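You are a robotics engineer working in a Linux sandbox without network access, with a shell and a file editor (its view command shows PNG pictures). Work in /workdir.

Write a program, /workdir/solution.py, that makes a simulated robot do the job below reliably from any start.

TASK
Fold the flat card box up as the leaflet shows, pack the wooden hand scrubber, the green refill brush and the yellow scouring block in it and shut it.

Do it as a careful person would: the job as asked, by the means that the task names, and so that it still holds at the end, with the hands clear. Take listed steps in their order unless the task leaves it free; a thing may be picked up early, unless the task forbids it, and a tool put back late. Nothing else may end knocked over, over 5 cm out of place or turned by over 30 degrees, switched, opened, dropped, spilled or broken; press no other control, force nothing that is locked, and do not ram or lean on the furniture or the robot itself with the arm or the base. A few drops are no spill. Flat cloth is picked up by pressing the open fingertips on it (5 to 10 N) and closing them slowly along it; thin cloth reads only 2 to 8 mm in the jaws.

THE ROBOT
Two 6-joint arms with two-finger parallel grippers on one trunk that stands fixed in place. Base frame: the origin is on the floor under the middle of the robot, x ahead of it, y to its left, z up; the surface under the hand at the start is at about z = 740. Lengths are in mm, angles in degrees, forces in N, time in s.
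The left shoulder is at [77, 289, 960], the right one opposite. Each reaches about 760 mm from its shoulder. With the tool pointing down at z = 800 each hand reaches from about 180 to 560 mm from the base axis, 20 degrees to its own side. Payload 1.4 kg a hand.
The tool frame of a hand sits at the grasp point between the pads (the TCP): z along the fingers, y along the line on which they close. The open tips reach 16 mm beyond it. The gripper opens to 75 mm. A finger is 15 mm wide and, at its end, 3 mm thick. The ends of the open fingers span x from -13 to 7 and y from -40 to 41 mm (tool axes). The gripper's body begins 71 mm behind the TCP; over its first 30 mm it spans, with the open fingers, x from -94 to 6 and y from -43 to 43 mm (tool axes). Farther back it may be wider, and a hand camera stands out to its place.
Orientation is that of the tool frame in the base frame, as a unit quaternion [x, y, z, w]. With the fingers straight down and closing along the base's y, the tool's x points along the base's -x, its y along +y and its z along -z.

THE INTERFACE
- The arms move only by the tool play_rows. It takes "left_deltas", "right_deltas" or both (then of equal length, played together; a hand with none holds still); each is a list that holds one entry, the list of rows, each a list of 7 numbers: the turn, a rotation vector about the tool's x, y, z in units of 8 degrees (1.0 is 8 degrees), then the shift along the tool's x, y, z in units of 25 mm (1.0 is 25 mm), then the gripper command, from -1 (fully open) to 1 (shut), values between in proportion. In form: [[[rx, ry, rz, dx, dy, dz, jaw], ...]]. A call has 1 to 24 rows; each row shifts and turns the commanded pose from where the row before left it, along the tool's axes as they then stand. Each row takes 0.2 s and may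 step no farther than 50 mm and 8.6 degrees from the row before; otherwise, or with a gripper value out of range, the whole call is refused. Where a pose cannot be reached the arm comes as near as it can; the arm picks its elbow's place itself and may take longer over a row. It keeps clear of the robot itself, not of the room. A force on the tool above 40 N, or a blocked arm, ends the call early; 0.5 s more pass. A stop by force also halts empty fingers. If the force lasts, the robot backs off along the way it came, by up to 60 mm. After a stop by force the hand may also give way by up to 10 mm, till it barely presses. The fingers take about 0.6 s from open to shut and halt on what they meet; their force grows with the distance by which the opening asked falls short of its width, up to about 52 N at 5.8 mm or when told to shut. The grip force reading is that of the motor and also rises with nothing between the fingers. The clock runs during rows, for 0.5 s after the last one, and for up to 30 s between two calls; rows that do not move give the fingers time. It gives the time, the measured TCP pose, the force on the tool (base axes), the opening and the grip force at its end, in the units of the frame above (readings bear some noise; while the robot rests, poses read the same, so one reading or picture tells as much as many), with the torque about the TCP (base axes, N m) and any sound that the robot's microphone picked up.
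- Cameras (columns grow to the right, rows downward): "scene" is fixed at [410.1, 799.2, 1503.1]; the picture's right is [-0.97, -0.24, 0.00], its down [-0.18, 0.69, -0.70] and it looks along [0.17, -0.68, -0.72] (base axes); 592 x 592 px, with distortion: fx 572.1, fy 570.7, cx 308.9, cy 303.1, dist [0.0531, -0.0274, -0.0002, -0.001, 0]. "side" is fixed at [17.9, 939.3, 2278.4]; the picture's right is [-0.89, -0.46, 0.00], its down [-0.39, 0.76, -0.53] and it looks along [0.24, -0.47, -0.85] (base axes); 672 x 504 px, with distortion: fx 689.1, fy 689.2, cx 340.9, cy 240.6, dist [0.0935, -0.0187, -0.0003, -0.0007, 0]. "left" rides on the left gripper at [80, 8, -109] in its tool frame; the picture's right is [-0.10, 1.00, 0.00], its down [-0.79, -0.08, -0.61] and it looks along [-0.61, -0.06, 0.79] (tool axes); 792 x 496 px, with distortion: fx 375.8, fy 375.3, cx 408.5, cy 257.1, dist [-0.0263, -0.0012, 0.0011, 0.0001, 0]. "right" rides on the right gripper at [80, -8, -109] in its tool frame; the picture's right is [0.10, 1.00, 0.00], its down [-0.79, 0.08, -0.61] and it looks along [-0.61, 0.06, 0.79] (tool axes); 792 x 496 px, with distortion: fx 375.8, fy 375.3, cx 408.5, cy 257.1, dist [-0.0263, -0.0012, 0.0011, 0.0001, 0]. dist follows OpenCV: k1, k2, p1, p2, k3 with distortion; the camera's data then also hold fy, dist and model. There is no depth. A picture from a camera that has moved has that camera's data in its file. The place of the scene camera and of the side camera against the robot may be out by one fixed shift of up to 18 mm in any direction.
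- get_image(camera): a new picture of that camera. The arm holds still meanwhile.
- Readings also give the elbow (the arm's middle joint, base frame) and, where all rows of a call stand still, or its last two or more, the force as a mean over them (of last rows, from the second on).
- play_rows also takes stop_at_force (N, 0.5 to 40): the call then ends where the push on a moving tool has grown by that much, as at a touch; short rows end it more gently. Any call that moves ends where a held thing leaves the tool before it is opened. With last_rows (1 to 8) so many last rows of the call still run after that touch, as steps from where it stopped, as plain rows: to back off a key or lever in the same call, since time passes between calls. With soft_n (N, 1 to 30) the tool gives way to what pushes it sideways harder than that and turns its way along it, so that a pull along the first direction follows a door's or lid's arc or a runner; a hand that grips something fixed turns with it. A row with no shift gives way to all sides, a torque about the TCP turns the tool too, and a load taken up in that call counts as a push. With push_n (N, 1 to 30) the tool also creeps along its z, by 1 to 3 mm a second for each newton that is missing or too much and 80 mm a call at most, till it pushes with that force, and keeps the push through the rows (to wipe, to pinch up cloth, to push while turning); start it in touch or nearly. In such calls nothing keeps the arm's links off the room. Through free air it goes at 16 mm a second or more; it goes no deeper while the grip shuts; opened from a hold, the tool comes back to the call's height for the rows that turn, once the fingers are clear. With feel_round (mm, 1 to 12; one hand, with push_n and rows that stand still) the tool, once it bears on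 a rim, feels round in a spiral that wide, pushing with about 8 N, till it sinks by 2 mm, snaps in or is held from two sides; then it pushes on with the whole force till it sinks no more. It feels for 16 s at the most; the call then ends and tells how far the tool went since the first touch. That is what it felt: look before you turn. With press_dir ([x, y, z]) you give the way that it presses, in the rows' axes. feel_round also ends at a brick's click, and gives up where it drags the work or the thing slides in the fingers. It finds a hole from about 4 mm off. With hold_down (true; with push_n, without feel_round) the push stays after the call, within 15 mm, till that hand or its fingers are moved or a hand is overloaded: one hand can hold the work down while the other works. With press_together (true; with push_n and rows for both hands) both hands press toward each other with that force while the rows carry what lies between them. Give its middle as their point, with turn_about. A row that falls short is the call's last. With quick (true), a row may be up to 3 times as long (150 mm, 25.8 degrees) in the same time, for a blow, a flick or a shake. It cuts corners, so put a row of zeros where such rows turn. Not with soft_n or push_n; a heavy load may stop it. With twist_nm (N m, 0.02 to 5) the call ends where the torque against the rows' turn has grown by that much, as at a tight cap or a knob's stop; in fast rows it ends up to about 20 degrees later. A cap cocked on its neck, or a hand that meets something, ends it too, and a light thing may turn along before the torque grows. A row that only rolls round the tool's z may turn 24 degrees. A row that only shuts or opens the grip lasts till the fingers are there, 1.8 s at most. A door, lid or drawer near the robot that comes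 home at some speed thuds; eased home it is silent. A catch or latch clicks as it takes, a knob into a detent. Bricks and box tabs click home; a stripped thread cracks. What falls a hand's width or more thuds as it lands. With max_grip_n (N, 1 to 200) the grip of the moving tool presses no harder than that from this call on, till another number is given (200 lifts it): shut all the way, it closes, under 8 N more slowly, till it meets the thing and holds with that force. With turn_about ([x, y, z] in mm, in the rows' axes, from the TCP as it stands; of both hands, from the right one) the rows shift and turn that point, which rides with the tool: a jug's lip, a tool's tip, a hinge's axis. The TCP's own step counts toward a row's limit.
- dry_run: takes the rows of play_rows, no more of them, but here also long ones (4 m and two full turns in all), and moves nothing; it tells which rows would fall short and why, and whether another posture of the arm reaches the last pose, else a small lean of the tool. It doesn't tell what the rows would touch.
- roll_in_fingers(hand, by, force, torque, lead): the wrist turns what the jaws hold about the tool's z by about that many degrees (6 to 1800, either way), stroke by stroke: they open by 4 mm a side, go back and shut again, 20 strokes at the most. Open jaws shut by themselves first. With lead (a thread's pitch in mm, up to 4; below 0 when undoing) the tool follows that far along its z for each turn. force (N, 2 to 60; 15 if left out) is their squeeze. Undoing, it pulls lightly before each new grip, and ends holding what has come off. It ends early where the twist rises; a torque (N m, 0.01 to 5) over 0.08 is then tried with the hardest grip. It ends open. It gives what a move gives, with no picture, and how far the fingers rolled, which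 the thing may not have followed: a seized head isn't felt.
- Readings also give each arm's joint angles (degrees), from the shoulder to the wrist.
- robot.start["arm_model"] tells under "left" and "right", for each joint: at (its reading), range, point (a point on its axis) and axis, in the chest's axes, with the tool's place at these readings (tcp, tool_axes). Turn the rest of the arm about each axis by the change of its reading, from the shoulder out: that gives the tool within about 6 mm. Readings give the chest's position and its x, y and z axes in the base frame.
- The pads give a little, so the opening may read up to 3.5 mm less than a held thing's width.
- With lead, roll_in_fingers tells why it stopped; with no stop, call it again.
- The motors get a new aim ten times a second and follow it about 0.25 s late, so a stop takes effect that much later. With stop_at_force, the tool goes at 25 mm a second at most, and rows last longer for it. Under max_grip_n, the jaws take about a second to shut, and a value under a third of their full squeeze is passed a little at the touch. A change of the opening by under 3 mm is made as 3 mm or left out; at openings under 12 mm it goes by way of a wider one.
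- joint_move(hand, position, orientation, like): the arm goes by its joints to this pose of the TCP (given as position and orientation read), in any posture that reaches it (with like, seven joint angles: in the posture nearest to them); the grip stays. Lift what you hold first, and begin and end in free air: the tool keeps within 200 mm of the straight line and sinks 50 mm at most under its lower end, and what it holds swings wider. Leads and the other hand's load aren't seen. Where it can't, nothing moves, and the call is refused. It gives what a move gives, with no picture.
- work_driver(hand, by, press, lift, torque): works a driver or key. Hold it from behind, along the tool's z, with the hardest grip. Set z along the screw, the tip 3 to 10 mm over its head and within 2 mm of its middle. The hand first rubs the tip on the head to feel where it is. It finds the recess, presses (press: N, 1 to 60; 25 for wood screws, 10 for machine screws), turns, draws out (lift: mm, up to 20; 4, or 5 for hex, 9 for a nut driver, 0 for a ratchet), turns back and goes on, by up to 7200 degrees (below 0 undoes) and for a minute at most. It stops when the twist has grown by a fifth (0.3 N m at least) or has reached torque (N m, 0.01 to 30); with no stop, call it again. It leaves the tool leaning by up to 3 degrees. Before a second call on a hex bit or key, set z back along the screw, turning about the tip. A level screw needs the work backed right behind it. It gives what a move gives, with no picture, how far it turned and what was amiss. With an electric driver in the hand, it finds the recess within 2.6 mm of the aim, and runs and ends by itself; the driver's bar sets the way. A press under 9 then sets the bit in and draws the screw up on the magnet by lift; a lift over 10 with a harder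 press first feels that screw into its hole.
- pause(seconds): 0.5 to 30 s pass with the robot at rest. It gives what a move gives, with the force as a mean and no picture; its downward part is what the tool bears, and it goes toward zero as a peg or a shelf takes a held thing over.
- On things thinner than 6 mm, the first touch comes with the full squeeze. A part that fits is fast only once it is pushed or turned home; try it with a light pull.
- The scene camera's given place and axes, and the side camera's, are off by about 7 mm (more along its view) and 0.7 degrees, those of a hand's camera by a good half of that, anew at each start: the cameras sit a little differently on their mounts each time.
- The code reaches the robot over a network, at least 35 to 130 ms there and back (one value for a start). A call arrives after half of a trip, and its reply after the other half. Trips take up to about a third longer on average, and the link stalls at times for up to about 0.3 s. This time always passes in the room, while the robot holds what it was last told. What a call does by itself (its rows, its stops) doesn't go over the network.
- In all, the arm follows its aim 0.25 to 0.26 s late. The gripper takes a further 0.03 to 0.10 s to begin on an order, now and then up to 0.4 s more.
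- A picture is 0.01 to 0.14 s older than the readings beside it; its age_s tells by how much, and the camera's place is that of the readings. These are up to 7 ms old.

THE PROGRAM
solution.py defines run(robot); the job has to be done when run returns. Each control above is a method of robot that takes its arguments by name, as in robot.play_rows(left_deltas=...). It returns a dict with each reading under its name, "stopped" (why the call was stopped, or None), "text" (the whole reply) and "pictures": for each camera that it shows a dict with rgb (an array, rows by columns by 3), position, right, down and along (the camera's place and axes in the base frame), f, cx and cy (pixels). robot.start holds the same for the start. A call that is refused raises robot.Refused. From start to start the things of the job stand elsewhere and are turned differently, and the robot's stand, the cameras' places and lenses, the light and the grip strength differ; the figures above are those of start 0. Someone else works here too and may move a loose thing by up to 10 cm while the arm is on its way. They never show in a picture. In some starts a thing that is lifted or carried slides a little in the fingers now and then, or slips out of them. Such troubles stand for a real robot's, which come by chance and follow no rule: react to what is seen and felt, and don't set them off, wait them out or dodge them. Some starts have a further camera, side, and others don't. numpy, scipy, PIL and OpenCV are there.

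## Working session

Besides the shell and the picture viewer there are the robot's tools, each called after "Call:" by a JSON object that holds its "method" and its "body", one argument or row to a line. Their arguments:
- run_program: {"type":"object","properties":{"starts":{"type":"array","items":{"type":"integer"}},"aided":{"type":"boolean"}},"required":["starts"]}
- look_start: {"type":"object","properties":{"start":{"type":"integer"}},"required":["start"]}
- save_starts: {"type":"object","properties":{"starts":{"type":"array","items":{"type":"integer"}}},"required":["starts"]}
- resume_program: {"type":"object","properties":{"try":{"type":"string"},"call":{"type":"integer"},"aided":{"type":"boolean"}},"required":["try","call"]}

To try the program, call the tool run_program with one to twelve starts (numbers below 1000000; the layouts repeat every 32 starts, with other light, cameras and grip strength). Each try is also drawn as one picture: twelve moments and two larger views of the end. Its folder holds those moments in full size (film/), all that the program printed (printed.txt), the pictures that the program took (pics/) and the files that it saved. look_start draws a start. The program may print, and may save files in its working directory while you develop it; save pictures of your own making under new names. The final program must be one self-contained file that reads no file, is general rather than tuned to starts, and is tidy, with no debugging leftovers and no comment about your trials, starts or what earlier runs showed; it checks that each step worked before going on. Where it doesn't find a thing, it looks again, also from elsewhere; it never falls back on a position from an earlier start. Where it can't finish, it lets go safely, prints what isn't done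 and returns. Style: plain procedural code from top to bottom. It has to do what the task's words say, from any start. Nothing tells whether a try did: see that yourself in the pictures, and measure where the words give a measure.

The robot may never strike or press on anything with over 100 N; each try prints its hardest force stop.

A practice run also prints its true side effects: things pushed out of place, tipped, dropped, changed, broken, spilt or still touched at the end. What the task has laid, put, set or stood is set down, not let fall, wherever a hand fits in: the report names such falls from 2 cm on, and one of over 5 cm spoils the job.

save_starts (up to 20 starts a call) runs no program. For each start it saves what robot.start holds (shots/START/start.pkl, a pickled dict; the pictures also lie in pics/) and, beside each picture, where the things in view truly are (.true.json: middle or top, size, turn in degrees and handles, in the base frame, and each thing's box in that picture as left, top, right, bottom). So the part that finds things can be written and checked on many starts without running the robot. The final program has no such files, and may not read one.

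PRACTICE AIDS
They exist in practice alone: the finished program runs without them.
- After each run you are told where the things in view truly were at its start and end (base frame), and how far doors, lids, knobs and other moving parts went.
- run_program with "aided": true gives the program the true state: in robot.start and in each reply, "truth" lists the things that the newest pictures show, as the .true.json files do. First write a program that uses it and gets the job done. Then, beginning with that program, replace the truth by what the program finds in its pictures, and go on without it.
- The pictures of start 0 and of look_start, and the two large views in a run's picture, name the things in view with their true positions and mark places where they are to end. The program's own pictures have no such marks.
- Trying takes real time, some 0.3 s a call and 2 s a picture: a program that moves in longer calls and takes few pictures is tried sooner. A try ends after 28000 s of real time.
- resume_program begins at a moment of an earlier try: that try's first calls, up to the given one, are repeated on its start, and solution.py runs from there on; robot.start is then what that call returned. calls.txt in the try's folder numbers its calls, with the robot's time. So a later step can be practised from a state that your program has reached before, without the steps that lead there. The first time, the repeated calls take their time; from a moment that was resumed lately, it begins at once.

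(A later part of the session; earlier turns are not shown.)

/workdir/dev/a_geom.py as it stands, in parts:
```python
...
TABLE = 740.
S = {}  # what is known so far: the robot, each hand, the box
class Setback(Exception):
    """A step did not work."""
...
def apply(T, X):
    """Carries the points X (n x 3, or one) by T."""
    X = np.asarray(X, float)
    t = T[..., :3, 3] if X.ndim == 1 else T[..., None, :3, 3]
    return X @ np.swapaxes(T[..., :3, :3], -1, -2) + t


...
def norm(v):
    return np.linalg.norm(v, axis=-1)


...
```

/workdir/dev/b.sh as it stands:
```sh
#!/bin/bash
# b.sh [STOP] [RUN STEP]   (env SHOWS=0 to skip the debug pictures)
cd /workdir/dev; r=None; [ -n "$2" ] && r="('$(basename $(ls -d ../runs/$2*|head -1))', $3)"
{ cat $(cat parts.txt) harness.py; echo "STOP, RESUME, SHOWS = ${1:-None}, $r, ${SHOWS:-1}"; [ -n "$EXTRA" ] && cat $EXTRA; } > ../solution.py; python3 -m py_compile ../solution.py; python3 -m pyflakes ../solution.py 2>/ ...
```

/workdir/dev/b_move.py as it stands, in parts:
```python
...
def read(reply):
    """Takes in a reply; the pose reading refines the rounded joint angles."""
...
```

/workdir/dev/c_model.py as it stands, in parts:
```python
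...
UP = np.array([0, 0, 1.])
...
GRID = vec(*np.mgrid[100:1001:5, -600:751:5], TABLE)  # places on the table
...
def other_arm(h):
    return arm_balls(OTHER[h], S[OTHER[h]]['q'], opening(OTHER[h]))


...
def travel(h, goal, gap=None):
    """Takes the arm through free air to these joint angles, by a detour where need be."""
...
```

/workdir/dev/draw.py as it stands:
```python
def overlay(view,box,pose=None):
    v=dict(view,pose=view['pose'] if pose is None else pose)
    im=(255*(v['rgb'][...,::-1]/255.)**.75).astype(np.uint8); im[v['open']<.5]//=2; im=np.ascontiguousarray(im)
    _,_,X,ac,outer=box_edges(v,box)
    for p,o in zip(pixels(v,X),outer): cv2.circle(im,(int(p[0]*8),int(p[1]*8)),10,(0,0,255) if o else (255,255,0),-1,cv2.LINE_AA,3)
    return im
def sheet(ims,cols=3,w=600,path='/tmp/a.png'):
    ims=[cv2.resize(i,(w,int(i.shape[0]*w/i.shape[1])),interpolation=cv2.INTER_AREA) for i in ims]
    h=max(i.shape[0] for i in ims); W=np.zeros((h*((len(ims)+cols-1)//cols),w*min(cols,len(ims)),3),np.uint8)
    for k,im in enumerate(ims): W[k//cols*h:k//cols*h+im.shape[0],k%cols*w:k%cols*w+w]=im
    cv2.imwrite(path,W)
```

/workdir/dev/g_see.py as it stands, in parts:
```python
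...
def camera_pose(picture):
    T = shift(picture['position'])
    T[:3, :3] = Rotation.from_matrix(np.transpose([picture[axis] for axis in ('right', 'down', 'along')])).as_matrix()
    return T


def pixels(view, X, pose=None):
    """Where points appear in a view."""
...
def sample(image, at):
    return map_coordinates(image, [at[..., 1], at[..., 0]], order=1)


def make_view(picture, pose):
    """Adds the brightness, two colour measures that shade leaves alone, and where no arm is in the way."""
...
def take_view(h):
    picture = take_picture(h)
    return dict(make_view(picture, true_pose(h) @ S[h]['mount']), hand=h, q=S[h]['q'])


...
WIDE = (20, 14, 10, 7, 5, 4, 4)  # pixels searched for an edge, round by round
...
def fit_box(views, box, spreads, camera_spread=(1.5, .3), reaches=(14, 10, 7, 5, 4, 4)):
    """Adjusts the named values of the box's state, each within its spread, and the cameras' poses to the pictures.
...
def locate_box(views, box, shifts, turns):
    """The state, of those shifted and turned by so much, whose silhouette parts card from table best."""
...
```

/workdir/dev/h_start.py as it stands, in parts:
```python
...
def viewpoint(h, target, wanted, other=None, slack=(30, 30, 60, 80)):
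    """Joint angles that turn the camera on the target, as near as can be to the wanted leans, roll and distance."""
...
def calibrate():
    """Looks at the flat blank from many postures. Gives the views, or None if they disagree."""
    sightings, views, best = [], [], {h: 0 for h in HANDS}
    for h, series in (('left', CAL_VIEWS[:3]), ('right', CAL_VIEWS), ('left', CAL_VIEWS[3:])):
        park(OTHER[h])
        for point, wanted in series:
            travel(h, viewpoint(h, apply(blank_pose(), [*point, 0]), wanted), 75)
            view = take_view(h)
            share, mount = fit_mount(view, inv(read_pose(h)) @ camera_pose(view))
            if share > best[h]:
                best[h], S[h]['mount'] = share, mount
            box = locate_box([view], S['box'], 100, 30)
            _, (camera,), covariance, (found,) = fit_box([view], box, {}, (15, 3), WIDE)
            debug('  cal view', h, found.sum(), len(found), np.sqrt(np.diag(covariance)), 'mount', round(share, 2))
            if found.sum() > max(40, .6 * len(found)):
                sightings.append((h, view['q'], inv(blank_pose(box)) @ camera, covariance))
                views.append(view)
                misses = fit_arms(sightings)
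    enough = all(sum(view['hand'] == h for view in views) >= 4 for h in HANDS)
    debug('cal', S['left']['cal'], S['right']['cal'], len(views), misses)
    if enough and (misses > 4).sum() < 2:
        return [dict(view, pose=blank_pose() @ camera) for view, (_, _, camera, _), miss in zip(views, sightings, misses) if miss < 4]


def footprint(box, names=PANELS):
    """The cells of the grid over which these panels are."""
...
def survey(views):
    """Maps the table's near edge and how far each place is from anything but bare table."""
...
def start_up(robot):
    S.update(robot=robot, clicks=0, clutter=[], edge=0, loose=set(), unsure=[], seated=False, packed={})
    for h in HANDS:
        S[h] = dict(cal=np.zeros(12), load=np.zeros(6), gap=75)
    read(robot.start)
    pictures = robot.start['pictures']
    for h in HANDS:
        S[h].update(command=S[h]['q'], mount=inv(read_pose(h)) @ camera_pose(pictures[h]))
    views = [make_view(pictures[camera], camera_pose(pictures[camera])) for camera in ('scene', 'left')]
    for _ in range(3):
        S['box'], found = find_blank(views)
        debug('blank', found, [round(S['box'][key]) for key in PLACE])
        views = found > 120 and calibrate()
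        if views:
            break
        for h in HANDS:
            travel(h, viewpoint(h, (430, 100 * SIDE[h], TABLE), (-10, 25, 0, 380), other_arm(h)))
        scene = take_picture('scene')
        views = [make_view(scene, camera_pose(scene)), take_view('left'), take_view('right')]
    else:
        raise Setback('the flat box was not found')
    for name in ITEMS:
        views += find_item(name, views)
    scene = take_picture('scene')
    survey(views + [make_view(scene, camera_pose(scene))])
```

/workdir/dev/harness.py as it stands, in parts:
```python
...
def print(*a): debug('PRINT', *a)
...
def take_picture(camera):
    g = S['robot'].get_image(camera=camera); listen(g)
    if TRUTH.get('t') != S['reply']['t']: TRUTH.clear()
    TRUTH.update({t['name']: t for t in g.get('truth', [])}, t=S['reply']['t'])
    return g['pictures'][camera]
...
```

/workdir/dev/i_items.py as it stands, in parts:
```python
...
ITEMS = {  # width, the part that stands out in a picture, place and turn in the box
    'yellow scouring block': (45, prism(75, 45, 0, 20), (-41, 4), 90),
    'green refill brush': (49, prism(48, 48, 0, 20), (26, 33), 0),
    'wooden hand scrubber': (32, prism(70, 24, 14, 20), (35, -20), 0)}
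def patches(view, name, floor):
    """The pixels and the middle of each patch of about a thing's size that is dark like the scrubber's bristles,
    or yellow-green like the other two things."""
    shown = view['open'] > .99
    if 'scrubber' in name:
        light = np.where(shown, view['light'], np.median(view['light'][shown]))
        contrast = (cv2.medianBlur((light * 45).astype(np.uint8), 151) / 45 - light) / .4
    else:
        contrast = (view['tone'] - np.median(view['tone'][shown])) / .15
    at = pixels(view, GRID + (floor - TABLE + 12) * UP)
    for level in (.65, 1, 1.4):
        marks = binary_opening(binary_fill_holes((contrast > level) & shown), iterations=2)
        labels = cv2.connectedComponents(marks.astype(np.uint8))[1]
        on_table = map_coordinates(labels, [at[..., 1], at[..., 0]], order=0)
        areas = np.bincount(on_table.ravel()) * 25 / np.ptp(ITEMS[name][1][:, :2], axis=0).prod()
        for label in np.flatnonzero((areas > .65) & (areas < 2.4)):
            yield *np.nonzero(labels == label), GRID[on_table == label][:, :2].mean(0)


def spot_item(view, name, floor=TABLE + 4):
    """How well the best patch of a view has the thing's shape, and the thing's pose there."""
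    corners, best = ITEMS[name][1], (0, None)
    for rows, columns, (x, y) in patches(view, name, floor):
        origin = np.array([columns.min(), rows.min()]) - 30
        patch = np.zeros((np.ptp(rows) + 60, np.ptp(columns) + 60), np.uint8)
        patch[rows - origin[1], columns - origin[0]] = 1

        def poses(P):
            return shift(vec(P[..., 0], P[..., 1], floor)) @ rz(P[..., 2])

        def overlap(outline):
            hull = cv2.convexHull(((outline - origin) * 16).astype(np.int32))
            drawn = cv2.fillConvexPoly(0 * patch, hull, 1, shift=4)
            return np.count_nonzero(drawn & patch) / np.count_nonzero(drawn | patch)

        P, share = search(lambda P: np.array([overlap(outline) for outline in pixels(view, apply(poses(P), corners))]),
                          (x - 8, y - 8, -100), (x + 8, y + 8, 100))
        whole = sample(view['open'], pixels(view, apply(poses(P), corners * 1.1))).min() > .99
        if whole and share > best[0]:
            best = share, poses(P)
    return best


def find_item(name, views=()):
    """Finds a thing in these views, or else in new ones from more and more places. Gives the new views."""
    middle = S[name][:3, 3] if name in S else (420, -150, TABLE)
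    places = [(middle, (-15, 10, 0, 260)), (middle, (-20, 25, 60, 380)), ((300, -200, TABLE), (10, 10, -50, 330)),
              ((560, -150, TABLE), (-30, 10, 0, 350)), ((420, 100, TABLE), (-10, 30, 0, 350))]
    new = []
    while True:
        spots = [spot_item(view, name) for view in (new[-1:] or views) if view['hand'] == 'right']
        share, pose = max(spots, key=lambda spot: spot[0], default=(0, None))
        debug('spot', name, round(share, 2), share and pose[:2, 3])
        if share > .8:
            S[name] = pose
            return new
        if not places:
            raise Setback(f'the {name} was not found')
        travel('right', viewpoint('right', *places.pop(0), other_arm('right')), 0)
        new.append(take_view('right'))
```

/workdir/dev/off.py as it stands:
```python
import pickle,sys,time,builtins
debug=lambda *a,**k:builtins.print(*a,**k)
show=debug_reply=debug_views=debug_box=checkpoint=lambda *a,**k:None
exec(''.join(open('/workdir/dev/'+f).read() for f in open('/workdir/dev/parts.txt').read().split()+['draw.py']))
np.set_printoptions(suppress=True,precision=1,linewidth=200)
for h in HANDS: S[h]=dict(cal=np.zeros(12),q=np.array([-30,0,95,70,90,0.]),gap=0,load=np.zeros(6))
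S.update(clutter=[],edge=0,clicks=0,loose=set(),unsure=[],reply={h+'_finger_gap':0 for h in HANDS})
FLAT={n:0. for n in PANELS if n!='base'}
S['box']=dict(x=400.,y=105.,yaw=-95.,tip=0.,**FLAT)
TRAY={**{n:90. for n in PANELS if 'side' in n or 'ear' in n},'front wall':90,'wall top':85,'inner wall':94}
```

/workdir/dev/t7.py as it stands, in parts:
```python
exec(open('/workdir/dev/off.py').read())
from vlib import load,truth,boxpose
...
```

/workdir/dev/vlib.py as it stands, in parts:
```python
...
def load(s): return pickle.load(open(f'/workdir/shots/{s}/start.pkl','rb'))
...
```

Call:
{"method": "run_program", "body": {
  "starts": [12,1,8],
  "aided": true
}}

```text
start 12: the program ran to its end; ended at 138 s after 52 calls; force stops 0; side effects: none; picture: runs/053_start12/film.png
truly, at the start (base frame, mm): flat card box middle [370.0, 119.0, 741.0], turned -96.0 degrees; wooden hand scrubber middle [410.0, -338.0, 754.0], turned 14.0 degrees; flat card box inside top [372.0, 119.0, 743.0], turned -96.0 degrees; green refill brush middle [397.0, -254.0, 754.0], turned -170.0 degrees; yellow scouring block middle [379.0, -171.0, 754.0], turned 7.0 degrees; flat card box right front ear middle [255.0, 7.0, 741.0], turned to -0.0 degrees (shut 90.0, open 0.0); flat card box front wall middle [267.0, 130.0, 741.0], turned to -0.0 degrees (shut 90.0, open 0.0); flat card box right side middle [357.0, -3.0, 741.0], turned to 0.0 degrees (shut 90.0, open 0.0); flat card box wall top middle [237.0, 133.0, 741.0], turned to -0.0 degrees (shut 90.0, open 0.0); flat card box inner wall middle [208.0, 136.0, 741.0], turned to -0.0 degrees (shut 90.0, open 0.0); flat card box right back ear middle [459.0, -14.0, 741.0], turned to 0.0 degrees (shut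 90.0, open 0.0); grey order tray middle [395.0, -254.0, 746.0], turned 10.0 degrees; flat card box left front ear middle [281.0, 252.0, 741.0], turned to -0.0 degrees (shut 90.0, open 0.0); flat card box back wall middle [473.0, 108.0, 741.0], turned to -0.0 degrees (shut 90.0, open 0.0); flat card box left side middle [383.0, 242.0, 741.0], turned to 0.0 degrees (shut 90.0, open 0.0); flat card box left back ear middle [485.0, 231.0, 741.0], turned to 0.0 degrees (shut 90.0, open 0.0)
truly, at the end (base frame, mm): flat card box middle [370.0, 119.0, 741.0], turned -96.0 degrees; wooden hand scrubber middle [410.0, -338.0, 754.0], turned 14.0 degrees; flat card box inside top [372.0, 119.0, 743.0], turned -96.0 degrees; green refill brush middle [397.0, -254.0, 754.0], turned -170.0 degrees; yellow scouring block middle [379.0, -171.0, 754.0], turned 7.0 degrees; grey order tray middle [395.0, -254.0, 746.0], turned 10.0 degrees; flat card box left front ear middle [281.0, 252.0, 741.0], turned to -0.0 degrees (shut 90.0, open 0.0); flat card box left side middle [383.0, 242.0, 741.0], turned to 0.0 degrees (shut 90.0, open 0.0); flat card box left back ear middle [485.0, 231.0, 741.0], turned to 0.0 degrees (shut 90.0, open 0.0); tea towel middle [591.0, 582.0, 760.0], its own corners [[704.0, 507.0, 769.0], [704.0, 656.0, 745.0], [490.0, 656.0, 745.0], [482.0, 511.0, 764.0]], 25% lying open; white towel tub middle [593.0, 580.0, 765.0], turned -90.0 degrees; flat card box front wall middle [267.0, 130.0, 741.0], turned to -0.0 degrees (shut 90.0, open 0.0); flat card box wall top middle [237.0, 133.0, 741.0], turned to -0.0 degrees (shut 90.0, open 0.0); flat card box inner wall middle [208.0, 136.0, 741.0], turned to -0.0 degrees (shut 90.0, open 0.0)
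truly, parts that move: flat card box right front ear turns from 90 (shut) to 0 (open) degrees: -0 at the start, -0 to -0 on the way, -0 at the end; flat card box front wall turns from 90 (shut) to 0 (open) degrees: -0 at the start, -0 to -0 on the way, -0 at the end; flat card box right side turns from 90 (shut) to 0 (open) degrees: 0 at the start, 0 to 0 on the way, 0 at the end; flat card box wall top turns from 90 (shut) to 0 (open) degrees: -0 at the start, -0 to -0 on the way, -0 at the end; flat card box inner wall turns from 90 (shut) to 0 (open) degrees: -0 at the start, -0 to -0 on the way, -0 at the end; flat card box right back ear turns from 90 (shut) to 0 (open) degrees: 0 at the start, 0 to 0 on the way, 0 at the end; flat card box left front ear turns from 90 (shut) to 0 (open) degrees: -0 at the start, -0 to -0 on the way, -0 at the end; flat card box back wall turns from 90 (shut) to 0 (open) degrees: -0 at the start, -0 to -0 on the way, -0 at the end

start 1: the program ran to its end; ended at 109 s after 41 calls; force stops 0; side effects: none; picture: runs/053_start1/film.png
truly, at the start (base frame, mm): flat card box middle [381.0, 70.0, 741.0], turned -10.0 degrees; wooden hand scrubber middle [472.0, -235.0, 754.0], turned 102.0 degrees; flat card box inside top [382.0, 71.0, 743.0], turned -10.0 degrees; green refill brush middle [388.0, -244.0, 754.0], turned -82.0 degrees; yellow scouring block middle [304.0, -259.0, 754.0], turned 95.0 degrees; flat card box left side middle [260.0, 92.0, 741.0], turned to 0.0 degrees (shut 90.0, open 0.0); flat card box left front ear middle [242.0, -9.0, 741.0], turned to -0.0 degrees (shut 90.0, open 0.0); grey order tray middle [388.0, -247.0, 746.0], turned 98.0 degrees; flat card box front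 wall middle [363.0, -32.0, 741.0], turned to -0.0 degrees (shut 90.0, open 0.0); flat card box left back ear middle [279.0, 193.0, 741.0], turned to 0.0 degrees (shut 90.0, open 0.0); flat card box wall top middle [358.0, -61.0, 741.0], turned to -0.0 degrees (shut 90.0, open 0.0); flat card box inner wall middle [352.0, -90.0, 741.0], turned to 0.0 degrees (shut 90.0, open 0.0); flat card box back wall middle [400.0, 171.0, 741.0], turned to -0.0 degrees (shut 90.0, open 0.0); flat card box right side middle [503.0, 48.0, 741.0], turned to 0.0 degrees (shut 90.0, open 0.0); flat card box left lid wing middle [308.0, 291.0, 741.0], turned to 0.0 degrees (shut 90.0, open 0.0); flat card box right front ear middle [484.0, -53.0, 741.0], turned to -0.0 degrees (shut 90.0, open 0.0)
truly, at the end (base frame, mm): flat card box middle [381.0, 70.0, 741.0], turned -10.0 degrees; wooden hand scrubber middle [472.0, -235.0, 754.0], turned 102.0 degrees; flat card box inside top [382.0, 71.0, 743.0], turned -10.0 degrees; green refill brush middle [388.0, -244.0, 754.0], turned -82.0 degrees; yellow scouring block middle [304.0, -259.0, 754.0], turned 95.0 degrees; flat card box lid flap middle [434.0, 360.0, 741.0], turned to 0.0 degrees (shut 90.0, open 0.0); flat card box left lid wing middle [308.0, 291.0, 741.0], turned to 0.0 degrees (shut 90.0, open 0.0); flat card box lid middle [417.0, 268.0, 741.0], turned to 0.0 degrees (shut 90.0, open 0.0); tea towel middle [491.0, 582.0, 760.0], its own corners [[604.0, 507.0, 769.0], [604.0, 656.0, 745.0], [390.0, 656.0, 745.0], [382.0, 511.0, 764.0]], 25% lying open; grey order tray middle [388.0, -247.0, 746.0], turned 98.0 degrees; white towel tub middle [493.0, 580.0, 765.0], turned -90.0 degrees; flat card box left back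 ear middle [279.0, 193.0, 741.0], turned to 0.0 degrees (shut 90.0, open 0.0); flat card box back wall middle [400.0, 171.0, 741.0], turned to -0.0 degrees (shut 90.0, open 0.0); flat card box right lid wing middle [528.0, 251.0, 741.0], turned to 0.0 degrees (shut 90.0, open 0.0); flat card box left side middle [260.0, 92.0, 741.0], turned to 0.0 degrees (shut 90.0, open 0.0); flat card box inner wall middle [352.0, -90.0, 741.0], turned to 0.0 degrees (shut 90.0, open 0.0)
truly, parts that move: flat card box left side turns from 90 (shut) to 0 (open) degrees: 0 at the start, 0 to 0 on the way, 0 at the end; flat card box left front ear turns from 90 (shut) to 0 (open) degrees: -0 at the start, -0 to -0 on the way, -0 at the end; flat card box front wall turns from 90 (shut) to 0 (open) degrees: -0 at the start, -0 to -0 on the way, -0 at the end; flat card box left back ear turns from 90 (shut) to 0 (open) degrees: 0 at the start, 0 to 0 on the way, 0 at the end; flat card box wall top turns from 90 (shut) to 0 (open) degrees: -0 at the start, -0 to -0 on the way, -0 at the end; flat card box inner wall turns from 90 (shut) to 0 (open) degrees: 0 at the start, 0 to 0 on the way, 0 at the end; flat card box back wall turns from 90 (shut) to 0 (open) degrees: -0 at the start, -0 to -0 on the way, -0 at the end; flat card box right side turns from 90 (shut) to 0 (open) degrees: 0 at the start, 0 to 0 on the way, 0 at the end

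start 8: the program ran to its end; ended at 246 s after 93 calls; force stops 0; side effects: none; picture: runs/053_start8/film.png
truly, at the start (base frame, mm): flat card box middle [412.0, 329.0, 741.0], turned -138.0 degrees; wooden hand scrubber middle [524.0, -156.0, 754.0], turned 63.0 degrees; flat card box inside top [413.0, 327.0, 743.0], turned -138.0 degrees; green refill brush middle [453.0, -110.0, 754.0], turned -121.0 degrees; yellow scouring block middle [378.0, -69.0, 754.0], turned 56.0 degrees; flat card box right side middle [321.0, 246.0, 741.0], turned to 0.0 degrees (shut 90.0, open 0.0); flat card box right back ear middle [390.0, 170.0, 741.0], turned to 0.0 degrees (shut 90.0, open 0.0); flat card box back wall middle [481.0, 252.0, 741.0], turned to -0.0 degrees (shut 90.0, open 0.0); flat card box right front ear middle [252.0, 322.0, 741.0], turned to -0.0 degrees (shut 90.0, open 0.0); flat card box front wall middle [342.0, 405.0, 741.0], turned to -0.0 degrees (shut 90.0, open 0.0); flat card box right lid wing middle [466.0, 102.0, 741.0], turned to 0.0 degrees (shut 90.0, open 0.0); flat card box wall top middle [322.0, 427.0, 741.0], turned to -0.0 degrees (shut 90.0, open 0.0); flat card box lid middle [547.0, 179.0, 741.0], turned to 0.0 degrees (shut 90.0, open 0.0); flat card box left side middle [503.0, 411.0, 741.0], turned to 0.0 degrees (shut 90.0, open 0.0); flat card box inner wall middle [303.0, 449.0, 741.0], turned to 0.0 degrees (shut 90.0, open 0.0); flat card box left back ear middle [572.0, 335.0, 741.0], turned to 0.0 degrees (shut 90.0, open 0.0)
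truly, at the end (base frame, mm): flat card box middle [412.0, 329.0, 741.0], turned -138.0 degrees; wooden hand scrubber middle [524.0, -156.0, 754.0], turned 63.0 degrees; flat card box inside top [413.0, 327.0, 743.0], turned -138.0 degrees; green refill brush middle [453.0, -110.0, 754.0], turned -121.0 degrees; yellow scouring block middle [378.0, -69.0, 754.0], turned 56.0 degrees; flat card box wall top middle [322.0, 427.0, 741.0], turned to -0.0 degrees (shut 90.0, open 0.0); flat card box inner wall middle [303.0, 449.0, 741.0], turned to 0.0 degrees (shut 90.0, open 0.0); flat card box front wall middle [342.0, 405.0, 741.0], turned to -0.0 degrees (shut 90.0, open 0.0); flat card box right front ear middle [252.0, 322.0, 741.0], turned to -0.0 degrees (shut 90.0, open 0.0); flat card box left front ear middle [434.0, 487.0, 741.0], turned to -0.0 degrees (shut 90.0, open 0.0); flat card box right side middle [321.0, 246.0, 741.0], turned to 0.0 degrees (shut 90.0, open 0.0); flat card box left side middle [503.0, 411.0, 741.0], turned to 0.0 degrees (shut 90.0, open 0.0); flat card box back wall middle [481.0, 252.0, 741.0], turned to -0.0 degrees (shut 90.0, open 0.0); flat card box right back ear middle [390.0, 170.0, 741.0], turned to 0.0 degrees (shut 90.0, open 0.0); flat card box left back ear middle [572.0, 335.0, 741.0], turned to 0.0 degrees (shut 90.0, open 0.0); tea towel middle [491.0, 732.0, 760.0], its own corners [[604.0, 657.0, 769.0], [604.0, 806.0, 745.0], [390.0, 806.0, 745.0], [382.0, 661.0, 764.0]], 25% lying open
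truly, parts that move: flat card box right side turns from 90 (shut) to 0 (open) degrees: 0 at the start, 0 to 0 on the way, 0 at the end; flat card box right back ear turns from 90 (shut) to 0 (open) degrees: 0 at the start, 0 to 0 on the way, 0 at the end; flat card box back wall turns from 90 (shut) to 0 (open) degrees: -0 at the start, -0 to -0 on the way, -0 at the end; flat card box right front ear turns from 90 (shut) to 0 (open) degrees: -0 at the start, -0 to -0 on the way, -0 at the end; flat card box front wall turns from 90 (shut) to 0 (open) degrees: -0 at the start, -0 to -0 on the way, -0 at the end; flat card box right lid wing turns from 90 (shut) to 0 (open) degrees: 0 at the start, 0 to 0 on the way, 0 at the end; flat card box wall top turns from 90 (shut) to 0 (open) degrees: -0 at the start, -0 to -0 on the way, -0 at the end; flat card box lid turns from 90 (shut) to 0 (open) degrees: 0 at the start, 0 to 0 on the way, 0 at the end
```

```bash
cd /workdir; for s in 12 1 8; do echo "--- $s"; cut -c1-170 runs/053_start$s/log.txt; done
```

```text
--- 12
blank 293 [368, 110, -96]
  cal view left 112 127 [1.7 1.6 0.8 0.3 0.4 0.2] mount 0.98
  cal view left 13 117 [1.7 0.8 0.6 0.3 0.3 0.2] mount 0.97
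  cal view left 73 78 [0.8 1.1 0.5 0.3 0.3 0.1] mount 1.0
  cal view right 110 123 [1.6 0.7 0.8 0.2 0.4 0.1] mount 0.97
  cal view right 0 109 [12.4 13.9 13.2  1.8  2.4  2.7] mount 0.98
  cal view right 81 83 [0.7 0.4 1.  0.2 0.3 0.1] mount 1.0
  cal view right 90 96 [0.9 1.  1.7 0.2 0.3 0.1] mount 0.7
  cal view right 88 101 [1.3 0.7 0.6 0.3 0.3 0.1] mount 0.92
  cal view right 88 89 [0.8 0.9 0.6 0.2 0.2 0.1] mount 1.0
  cal view right 109 124 [0.9 0.5 0.4 0.2 0.2 0.1] mount 0.95
  cal view left 94 113 [1.  0.8 0.5 0.2 0.2 0.1] mount 1.0
  cal view left 83 85 [1.4 0.6 0.6 0.2 0.4 0.1] mount 0.95
  cal view left 98 103 [0.9 1.3 0.5 0.2 0.2 0.3] mount 1.0
  cal view left 115 142 [1.  0.6 0.6 0.2 0.1 0.1] mount 0.83
cal [-0.4  0.1  0.7 -4.5 -0.6  3.  -8.6  2.5  3.9 -0.4 -0.4 -0.8] [-0.8 -0.2  0.6  0.8 -1.4  0.   8.6 -2.5 -1.9 -0.   0.9  0.2] 12 [1.8 1.9 0.8 1.5 1.1 1.3 1.2 0.5 2.1 2.
spot yellow scouring block 0.08 [989.7 659.3]
spot yellow scouring block 0 0
spot yellow scouring block 0.99 [ 379.  -173.1]
spot green refill brush 0.94 [ 397.8 -253.8]
spot wooden hand scrubber 0.69 [856.4 228.3]
spot wooden hand scrubber 0.69 [848.4 221.5]
spot wooden hand scrubber 0.72 [883.6 185.7]
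spot wooden hand scrubber 0.74 [ 217.  -187.5]
spot wooden hand scrubber 0.77 [955.9 672.5]
spot wooden hand scrubber 0.46 [606.9 672. ]
PRINT the wooden hand scrubber was not found. Not done: folding the sides up, folding the ears in, setting the sides upright, rolling the front wall, folding the back wal
--- 1
blank 345 [393, 61, -10]
  cal view left 51 70 [3.2 2.6 1.4 0.5 0.7 0.4] mount 0.98
  cal view left 41 48 [4.1 1.7 1.6 0.7 1.2 0.5] mount 1.0
  cal view left 67 67 [2.9 1.8 1.6 0.7 1.1 0.2] mount 1.0
  cal view right 81 108 [1.4 0.9 0.6 0.2 0.2 0.1] mount 1.0
  cal view right 5 100 [ 7.9 10.7  4.1  2.   2.4  1.4] mount 1.0
  cal view right 58 60 [1.7 1.9 5.1 1.  1.  0.2] mount 0.97
  cal view right 94 125 [0.5 0.9 0.6 0.2 0.1 0.2] mount 0.93
  cal view right 59 78 [2.5 0.9 1.2 0.3 0.6 0.2] mount 0.93
  cal view right 52 61 [3.6 1.2 0.9 0.6 1.1 0.1] mount 0.97
  cal view right 90 111 [1.3 0.6 0.9 0.1 0.2 0.2] mount 0.93
  cal view left 96 118 [0.9 0.7 0.4 0.2 0.2 0.1] mount 1.0
  cal view left 92 95 [0.9 0.6 0.4 0.2 0.2 0.2] mount 0.98
  cal view left 71 73 [1.1 0.9 0.7 0.4 0.2 0.1] mount 0.98
  cal view left 99 119 [1.  1.  0.4 0.2 0.2 0.1] mount 0.88
cal [-0.1 -0.2  0.9 -0.5 -0.  -0.3  0.6  1.1  1.4 -0.5 -0.9  0.1] [-0.1  0.   0.7 -0.2  0.2 -0.  -0.6 -1.1  1.5 -0.4  0.1  0.7] 13 [0.9 0.8 1.4 1.  0.9 2.  1.2 1.5 1.2 0.
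spot yellow scouring block 0.15 [977.3 735. ]
spot yellow scouring block 0 0
spot yellow scouring block 0.99 [ 296.9 -259.5]
spot green refill brush 0.94 [ 382.1 -243.5]
spot wooden hand scrubber 0.95 [ 465.5 -235.5]
CHECKPOINT 0 101.8 real 110 cpu 19
--- 8
blank 299 [411, 337, -140]
  cal view left 78 103 [2.3 0.8 0.8 0.2 0.4 0.2] mount 1.0
  cal view left 50 58 [2.5 1.9 1.  0.4 0.8 0.5] mount 1.0
  cal view left 60 68 [1.3 2.5 1.8 0.7 0.5 0.2] mount 1.0
  cal view right 119 132 [1.  0.6 0.5 0.1 0.2 0.1] mount 0.93
  cal view right 56 68 [1.7 3.1 2.6 0.7 0.4 0.3] mount 0.77
  cal view right 87 90 [0.8 0.4 0.7 0.2 0.3 0.1] mount 1.0
  cal view right 88 111 [0.9 0.7 0.6 0.2 0.2 0.2] mount 0.92
  cal view right 137 146 [0.4 0.3 0.2 0.1 0.1 0.1] mount 0.87
  cal view right 64 78 [3.2 9.7 3.6 1.5 1.  0.6] mount 1.0
  cal view right 93 97 [1.8 0.6 0.5 0.2 0.4 0.1] mount 0.87
  cal view left 84 109 [1.6 0.8 0.9 0.2 0.3 0.2] mount 0.98
  cal view left 61 79 [1.3 0.3 0.3 0.2 0.4 0.1] mount 0.98
  cal view left 116 142 [0.5 0.4 0.2 0.1 0.1 0.1] mount 0.98
  cal view left 67 103 [1.9 1.3 2.2 0.2 0.2 0.4] mount 0.9
cal [-0.2 -0.3  0.2  3.8 -1.2  0.1  8.2  2.  -4.6 -0.6 -0.6 -0.8] [-0.   0.   0.5 -1.   0.2  0.2 -8.2 -2.   1.   0.5  0.9  0.8] 14 [1.3 1.5 1.2 1.1 1.1 1.  0.7 1.9 9.  1.
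blank 391 [398, 322, -136]
  cal view left 71 105 [2.1 0.8 1.  0.2 0.5 0.2] mount 1.0
  cal view left 50 57 [2.4 2.  1.  0.4 0.7 0.4] mount 1.0
  cal view left 61 68 [1.2 2.2 1.6 0.6 0.4 0.2] mount 1.0
  cal view right 115 133 [1.  0.6 0.5 0.2 0.2 0.1] mount 0.92
  cal view right 56 69 [1.6 3.3 3.2 0.9 0.4 0.3] mount 0.85
  cal view right 86 91 [0.8 0.4 0.7 0.2 0.3 0.1] mount 1.0
  cal view right 81 110 [0.9 0.8 0.6 0.2 0.2 0.2] mount 0.97
  cal view right 133 135 [0.5 0.4 0.2 0.1 0.1 0.1] mount 0.95
  cal view right 74 82 [3.  4.7 2.1 0.8 0.9 0.5] mount 0.95
  cal view right 91 102 [1.6 0.5 0.4 0.2 0.3 0.1] mount 0.85
  cal view left 80 116 [1.7 0.8 0.8 0.2 0.3 0.2] mount 0.98
  cal view left 60 78 [1.2 0.3 0.3 0.2 0.4 0.1] mount 0.97
  cal view left 115 138 [0.5 0.4 0.2 0.1 0.1 0.1] mount 1.0
  cal view left 74 102 [1.9 1.2 1.9 0.2 0.3 0.4] mount 0.83
cal [-0.1 -0.5  0.4  3.7 -1.2  0.4  8.   2.9 -4.5 -1.4 -0.3 -0.3] [ 0.1  0.   0.4 -0.8  0.1  0.1 -8.  -2.9  0.9  0.4  0.7  0.8] 14 [1.2 1.7 1.3 1.2 1.2 1.  0.5 2.3 1.6 1.
spot yellow scouring block 0.08 [875.7 748.5]
spot yellow scouring block 0 0
spot yellow scouring block 0.57 [ 445.  -103.3]
spot yellow scouring block 0 0
spot yellow scouring block 0 0
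spot yellow scouring block 0 0
PRINT the yellow scouring block was not found. Not done: folding the sides up, folding the ears in, setting the sides upright, rolling the front wall, folding the back wa
```

```bash
cd /workdir && ls runs/053_start12/pics | head -50 | tr '\n' ' '; ls runs/053_start8/pics | tail -22 | tr '\n' ' '; cd dev; python3 - <<'EOF'
import glob,cv2,numpy as np
exec(open('draw.py').read())
F=sorted(glob.glob('/workdir/runs/053_start12/pics/*right*.png'))[-6:-2]+sorted(glob.glob('/workdir/runs/053_start8/pics/*right*.png'))[-5:]
print(F)
sheet([cv2.imread(f) for f in F],3,600)
EOF
```

```text
000_left.json 000_left.png 000_right.json 000_right.png 000_scene.json 000_scene.png 000_side.json 000_side.png 004_left.json 004_left.png 007_left.json 007_left.png 010_left.json 010_left.png 014_right.json 014_right.png 017_right.json 017_right.png 021_right.json 021_right.png 024_right.json 024_right.png 027_right.json 027_right.png 030_right.json 030_right.png 032_right.json 032_right.png 036_left.json 036_left.png 039_left.json 039_left.png 043_left.json 043_left.png 046_left.json 046_left.png 048_right.json 048_right.png 051_right.json 051_right.png 054_right.json 054_right.png 056_right.json 056_right.png 060_right.json 060_right.png 062_right.json 062_right.png 065_right.json 065_right.png 087_right.json 087_right.png 090_right.json 090_right.png 095_left.json 095_left.png 097_left.json 097_left.png 099_left.json 099_left.png 102_left.json 102_left.png 104_right.json 104_right.png 106_right.json 106_right.png 110_right.json 110_right.png 112_right.json 112_right.png 114_right.json 114_right.png ['/workdir/runs/053_start12/pics/051_right.png', '/workdir/runs/053_start12/pics/054_right.png', '/workdir/runs/053_start12/pics/056_right.png', '/workdir/runs/053_start12/pics/060_right.png',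 '/workdir/runs/053_start8/pics/104_right.png', '/workdir/runs/053_start8/pics/106_right.png', '/workdir/runs/053_start8/pics/110_right.png', '/workdir/runs/053_start8/pics/112_right.png', '/workdir/runs/053_start8/pics/114_right.png']
```

View /tmp/a.png

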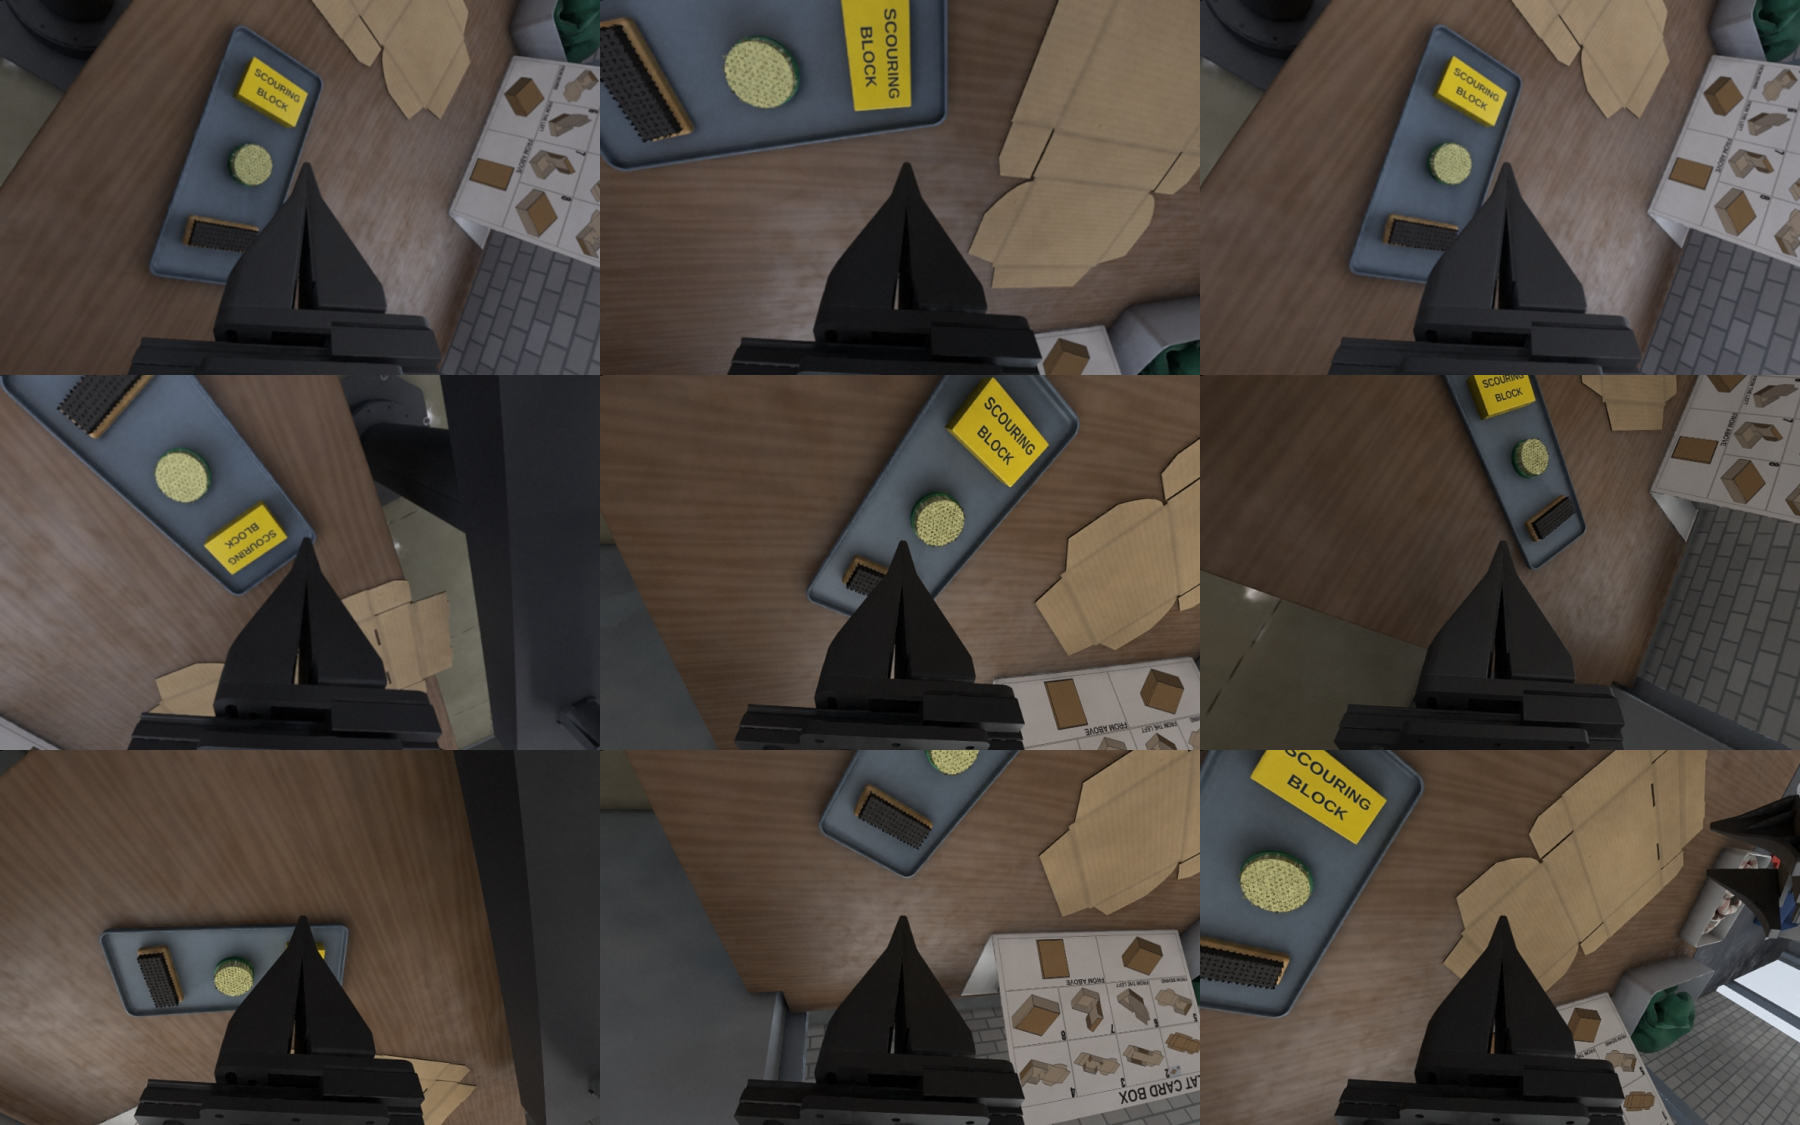

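```bash
cd /workdir/dev && cat > sub.py <<'EOF'
def sub(f,*pairs):
    f='/workdir/dev/'+f; s=open(f).read()
    for a,b in zip(pairs[::2],pairs[1::2]):
        assert s.count(a)==1,(f,a,s.count(a)); s=s.replace(a,b)
    open(f,'w').write(s)
def cut(f,a,b,new):
    f='/workdir/dev/'+f; s=open(f).read(); i=s.index(a); j=s.index(b,i) if b else len(s)
    open(f,'w').write(s[:i]+new+s[j:])
EOF
python3 - <<'EOF'
from sub import *
sub('i_items.py',
"""    at = pixels(view, GRID + (floor - TABLE + 12) * UP)
""","""    places = GRID[(norm(GRID - [430, 0, TABLE]) < 470) & (GRID[..., 0] < 760)]
    at = pixels(view, places + (floor - TABLE + 12) * UP)
""",
"np.bincount(on_table.ravel())","np.bincount(on_table)",
"(areas > .65) & (areas < 2.4)","(areas > .45) & (areas < 2.4)",
"GRID[on_table == label][:, :2]","places[on_table == label, :2]",
"""        whole = sample(view['open'], pixels(view, apply(poses(P), corners * 1.1))).min() > .99
        if whole and share > best[0]:
            best = share, poses(P)
""","""        whole = sample(view['open'], pixels(view, apply(poses(P), corners * 1.1))).min() > .99
        best = max(best, (share if whole else min(share, .75), poses(P)), key=first)
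""")
cut('i_items.py','def find_item',None,'''def find_item(name, views=()):
    """Finds a thing in these views, or else in new ones: of whatever looked like it, and of more and more of the
    table. Gives the new views."""
    places = [(S[name][:3, 3], (-15, 10, 0, 290))] if name in S else []
    places += [((440, -170, TABLE), (-15, 10, roll, 440)) for roll in (0, 70)]
    places += [((x, y, TABLE), (-15, 15, roll, 400)) for x, y, roll in ((580, -150, 0), (300, -200, -50), (430, 150, 0))]
    new, seen = [], []
    while True:
        share, pose = max((spot_item(view, name) for view in new[-1:] or views), key=first, default=(0, None))
        debug('spot', name, round(share, 2), share and pose[:2, 3])
        if share > .8:
            S[name] = pose
            return new
        if share > .45 and len(seen) < 4 and all(norm(pose[:3, 3] - place) > 30 for place in seen):
            seen.append(pose[:3, 3])
            places.insert(0, (seen[-1], (-15, 10, 0, 330)))
        if not places:
            raise Setback(f'the {name} was not found')
        travel('right', viewpoint('right', *places.pop(0), other_arm('right')), 0)
        new.append(take_view('right'))
''')
sub('h_start.py',
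"""            box = locate_box([view], S['box'], 100, 30)
            _, (camera,), covariance, (found,) = fit_box([view], box, {}, (15, 3), WIDE)
""","""            fits = [fit_box([view], box, {}, (15, 3), WIDE) for box in (S['box'], locate_box([view], S['box'], 100, 30))]
            box, (camera,), covariance, (found,) = max(fits, key=lambda fit: fit[3][0].sum())
""",
"(misses > 4).sum() < 2","(misses > 4).sum() < 3",
"""    for name in ITEMS:
        views += find_item(name, views)
    scene = take_picture('scene')
    survey(views + [make_view(scene, camera_pose(scene))])""","""    new = []
    for name in ITEMS:
        new += find_item(name, new)
    scene = take_picture('scene')
    survey(views + new + [make_view(scene, camera_pose(scene))])""")
EOF
cat > cl.py <<'EOF'
# cl.py ck.pkl ... : draws the clutter maps
exec(open('/workdir/dev/off.py').read())
ims=[]
for f in sys.argv[1:]:
    S.update(pickle.load(open(f,'rb')))
    a,b=[c[1]>0 for c in S['clutter']]
    im=np.zeros(a.shape+(3,),np.uint8); im[b]=(0,120,200); im[a]=(90,90,90); im[footprint(S['box'])]=(255,255,255); im[GRID[...,0]<S['edge']]//=2
    im=cv2.resize(im[::-1,::-1],None,fx=2,fy=2,interpolation=0); cv2.putText(im,f.split('/')[-2]+' edge %d'%S['edge'],(4,16),0,.55,(0,255,0),1); ims.append(im)
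sheet(ims,3,542)
EOF
./b.sh 2
```

```text
(no output)
```

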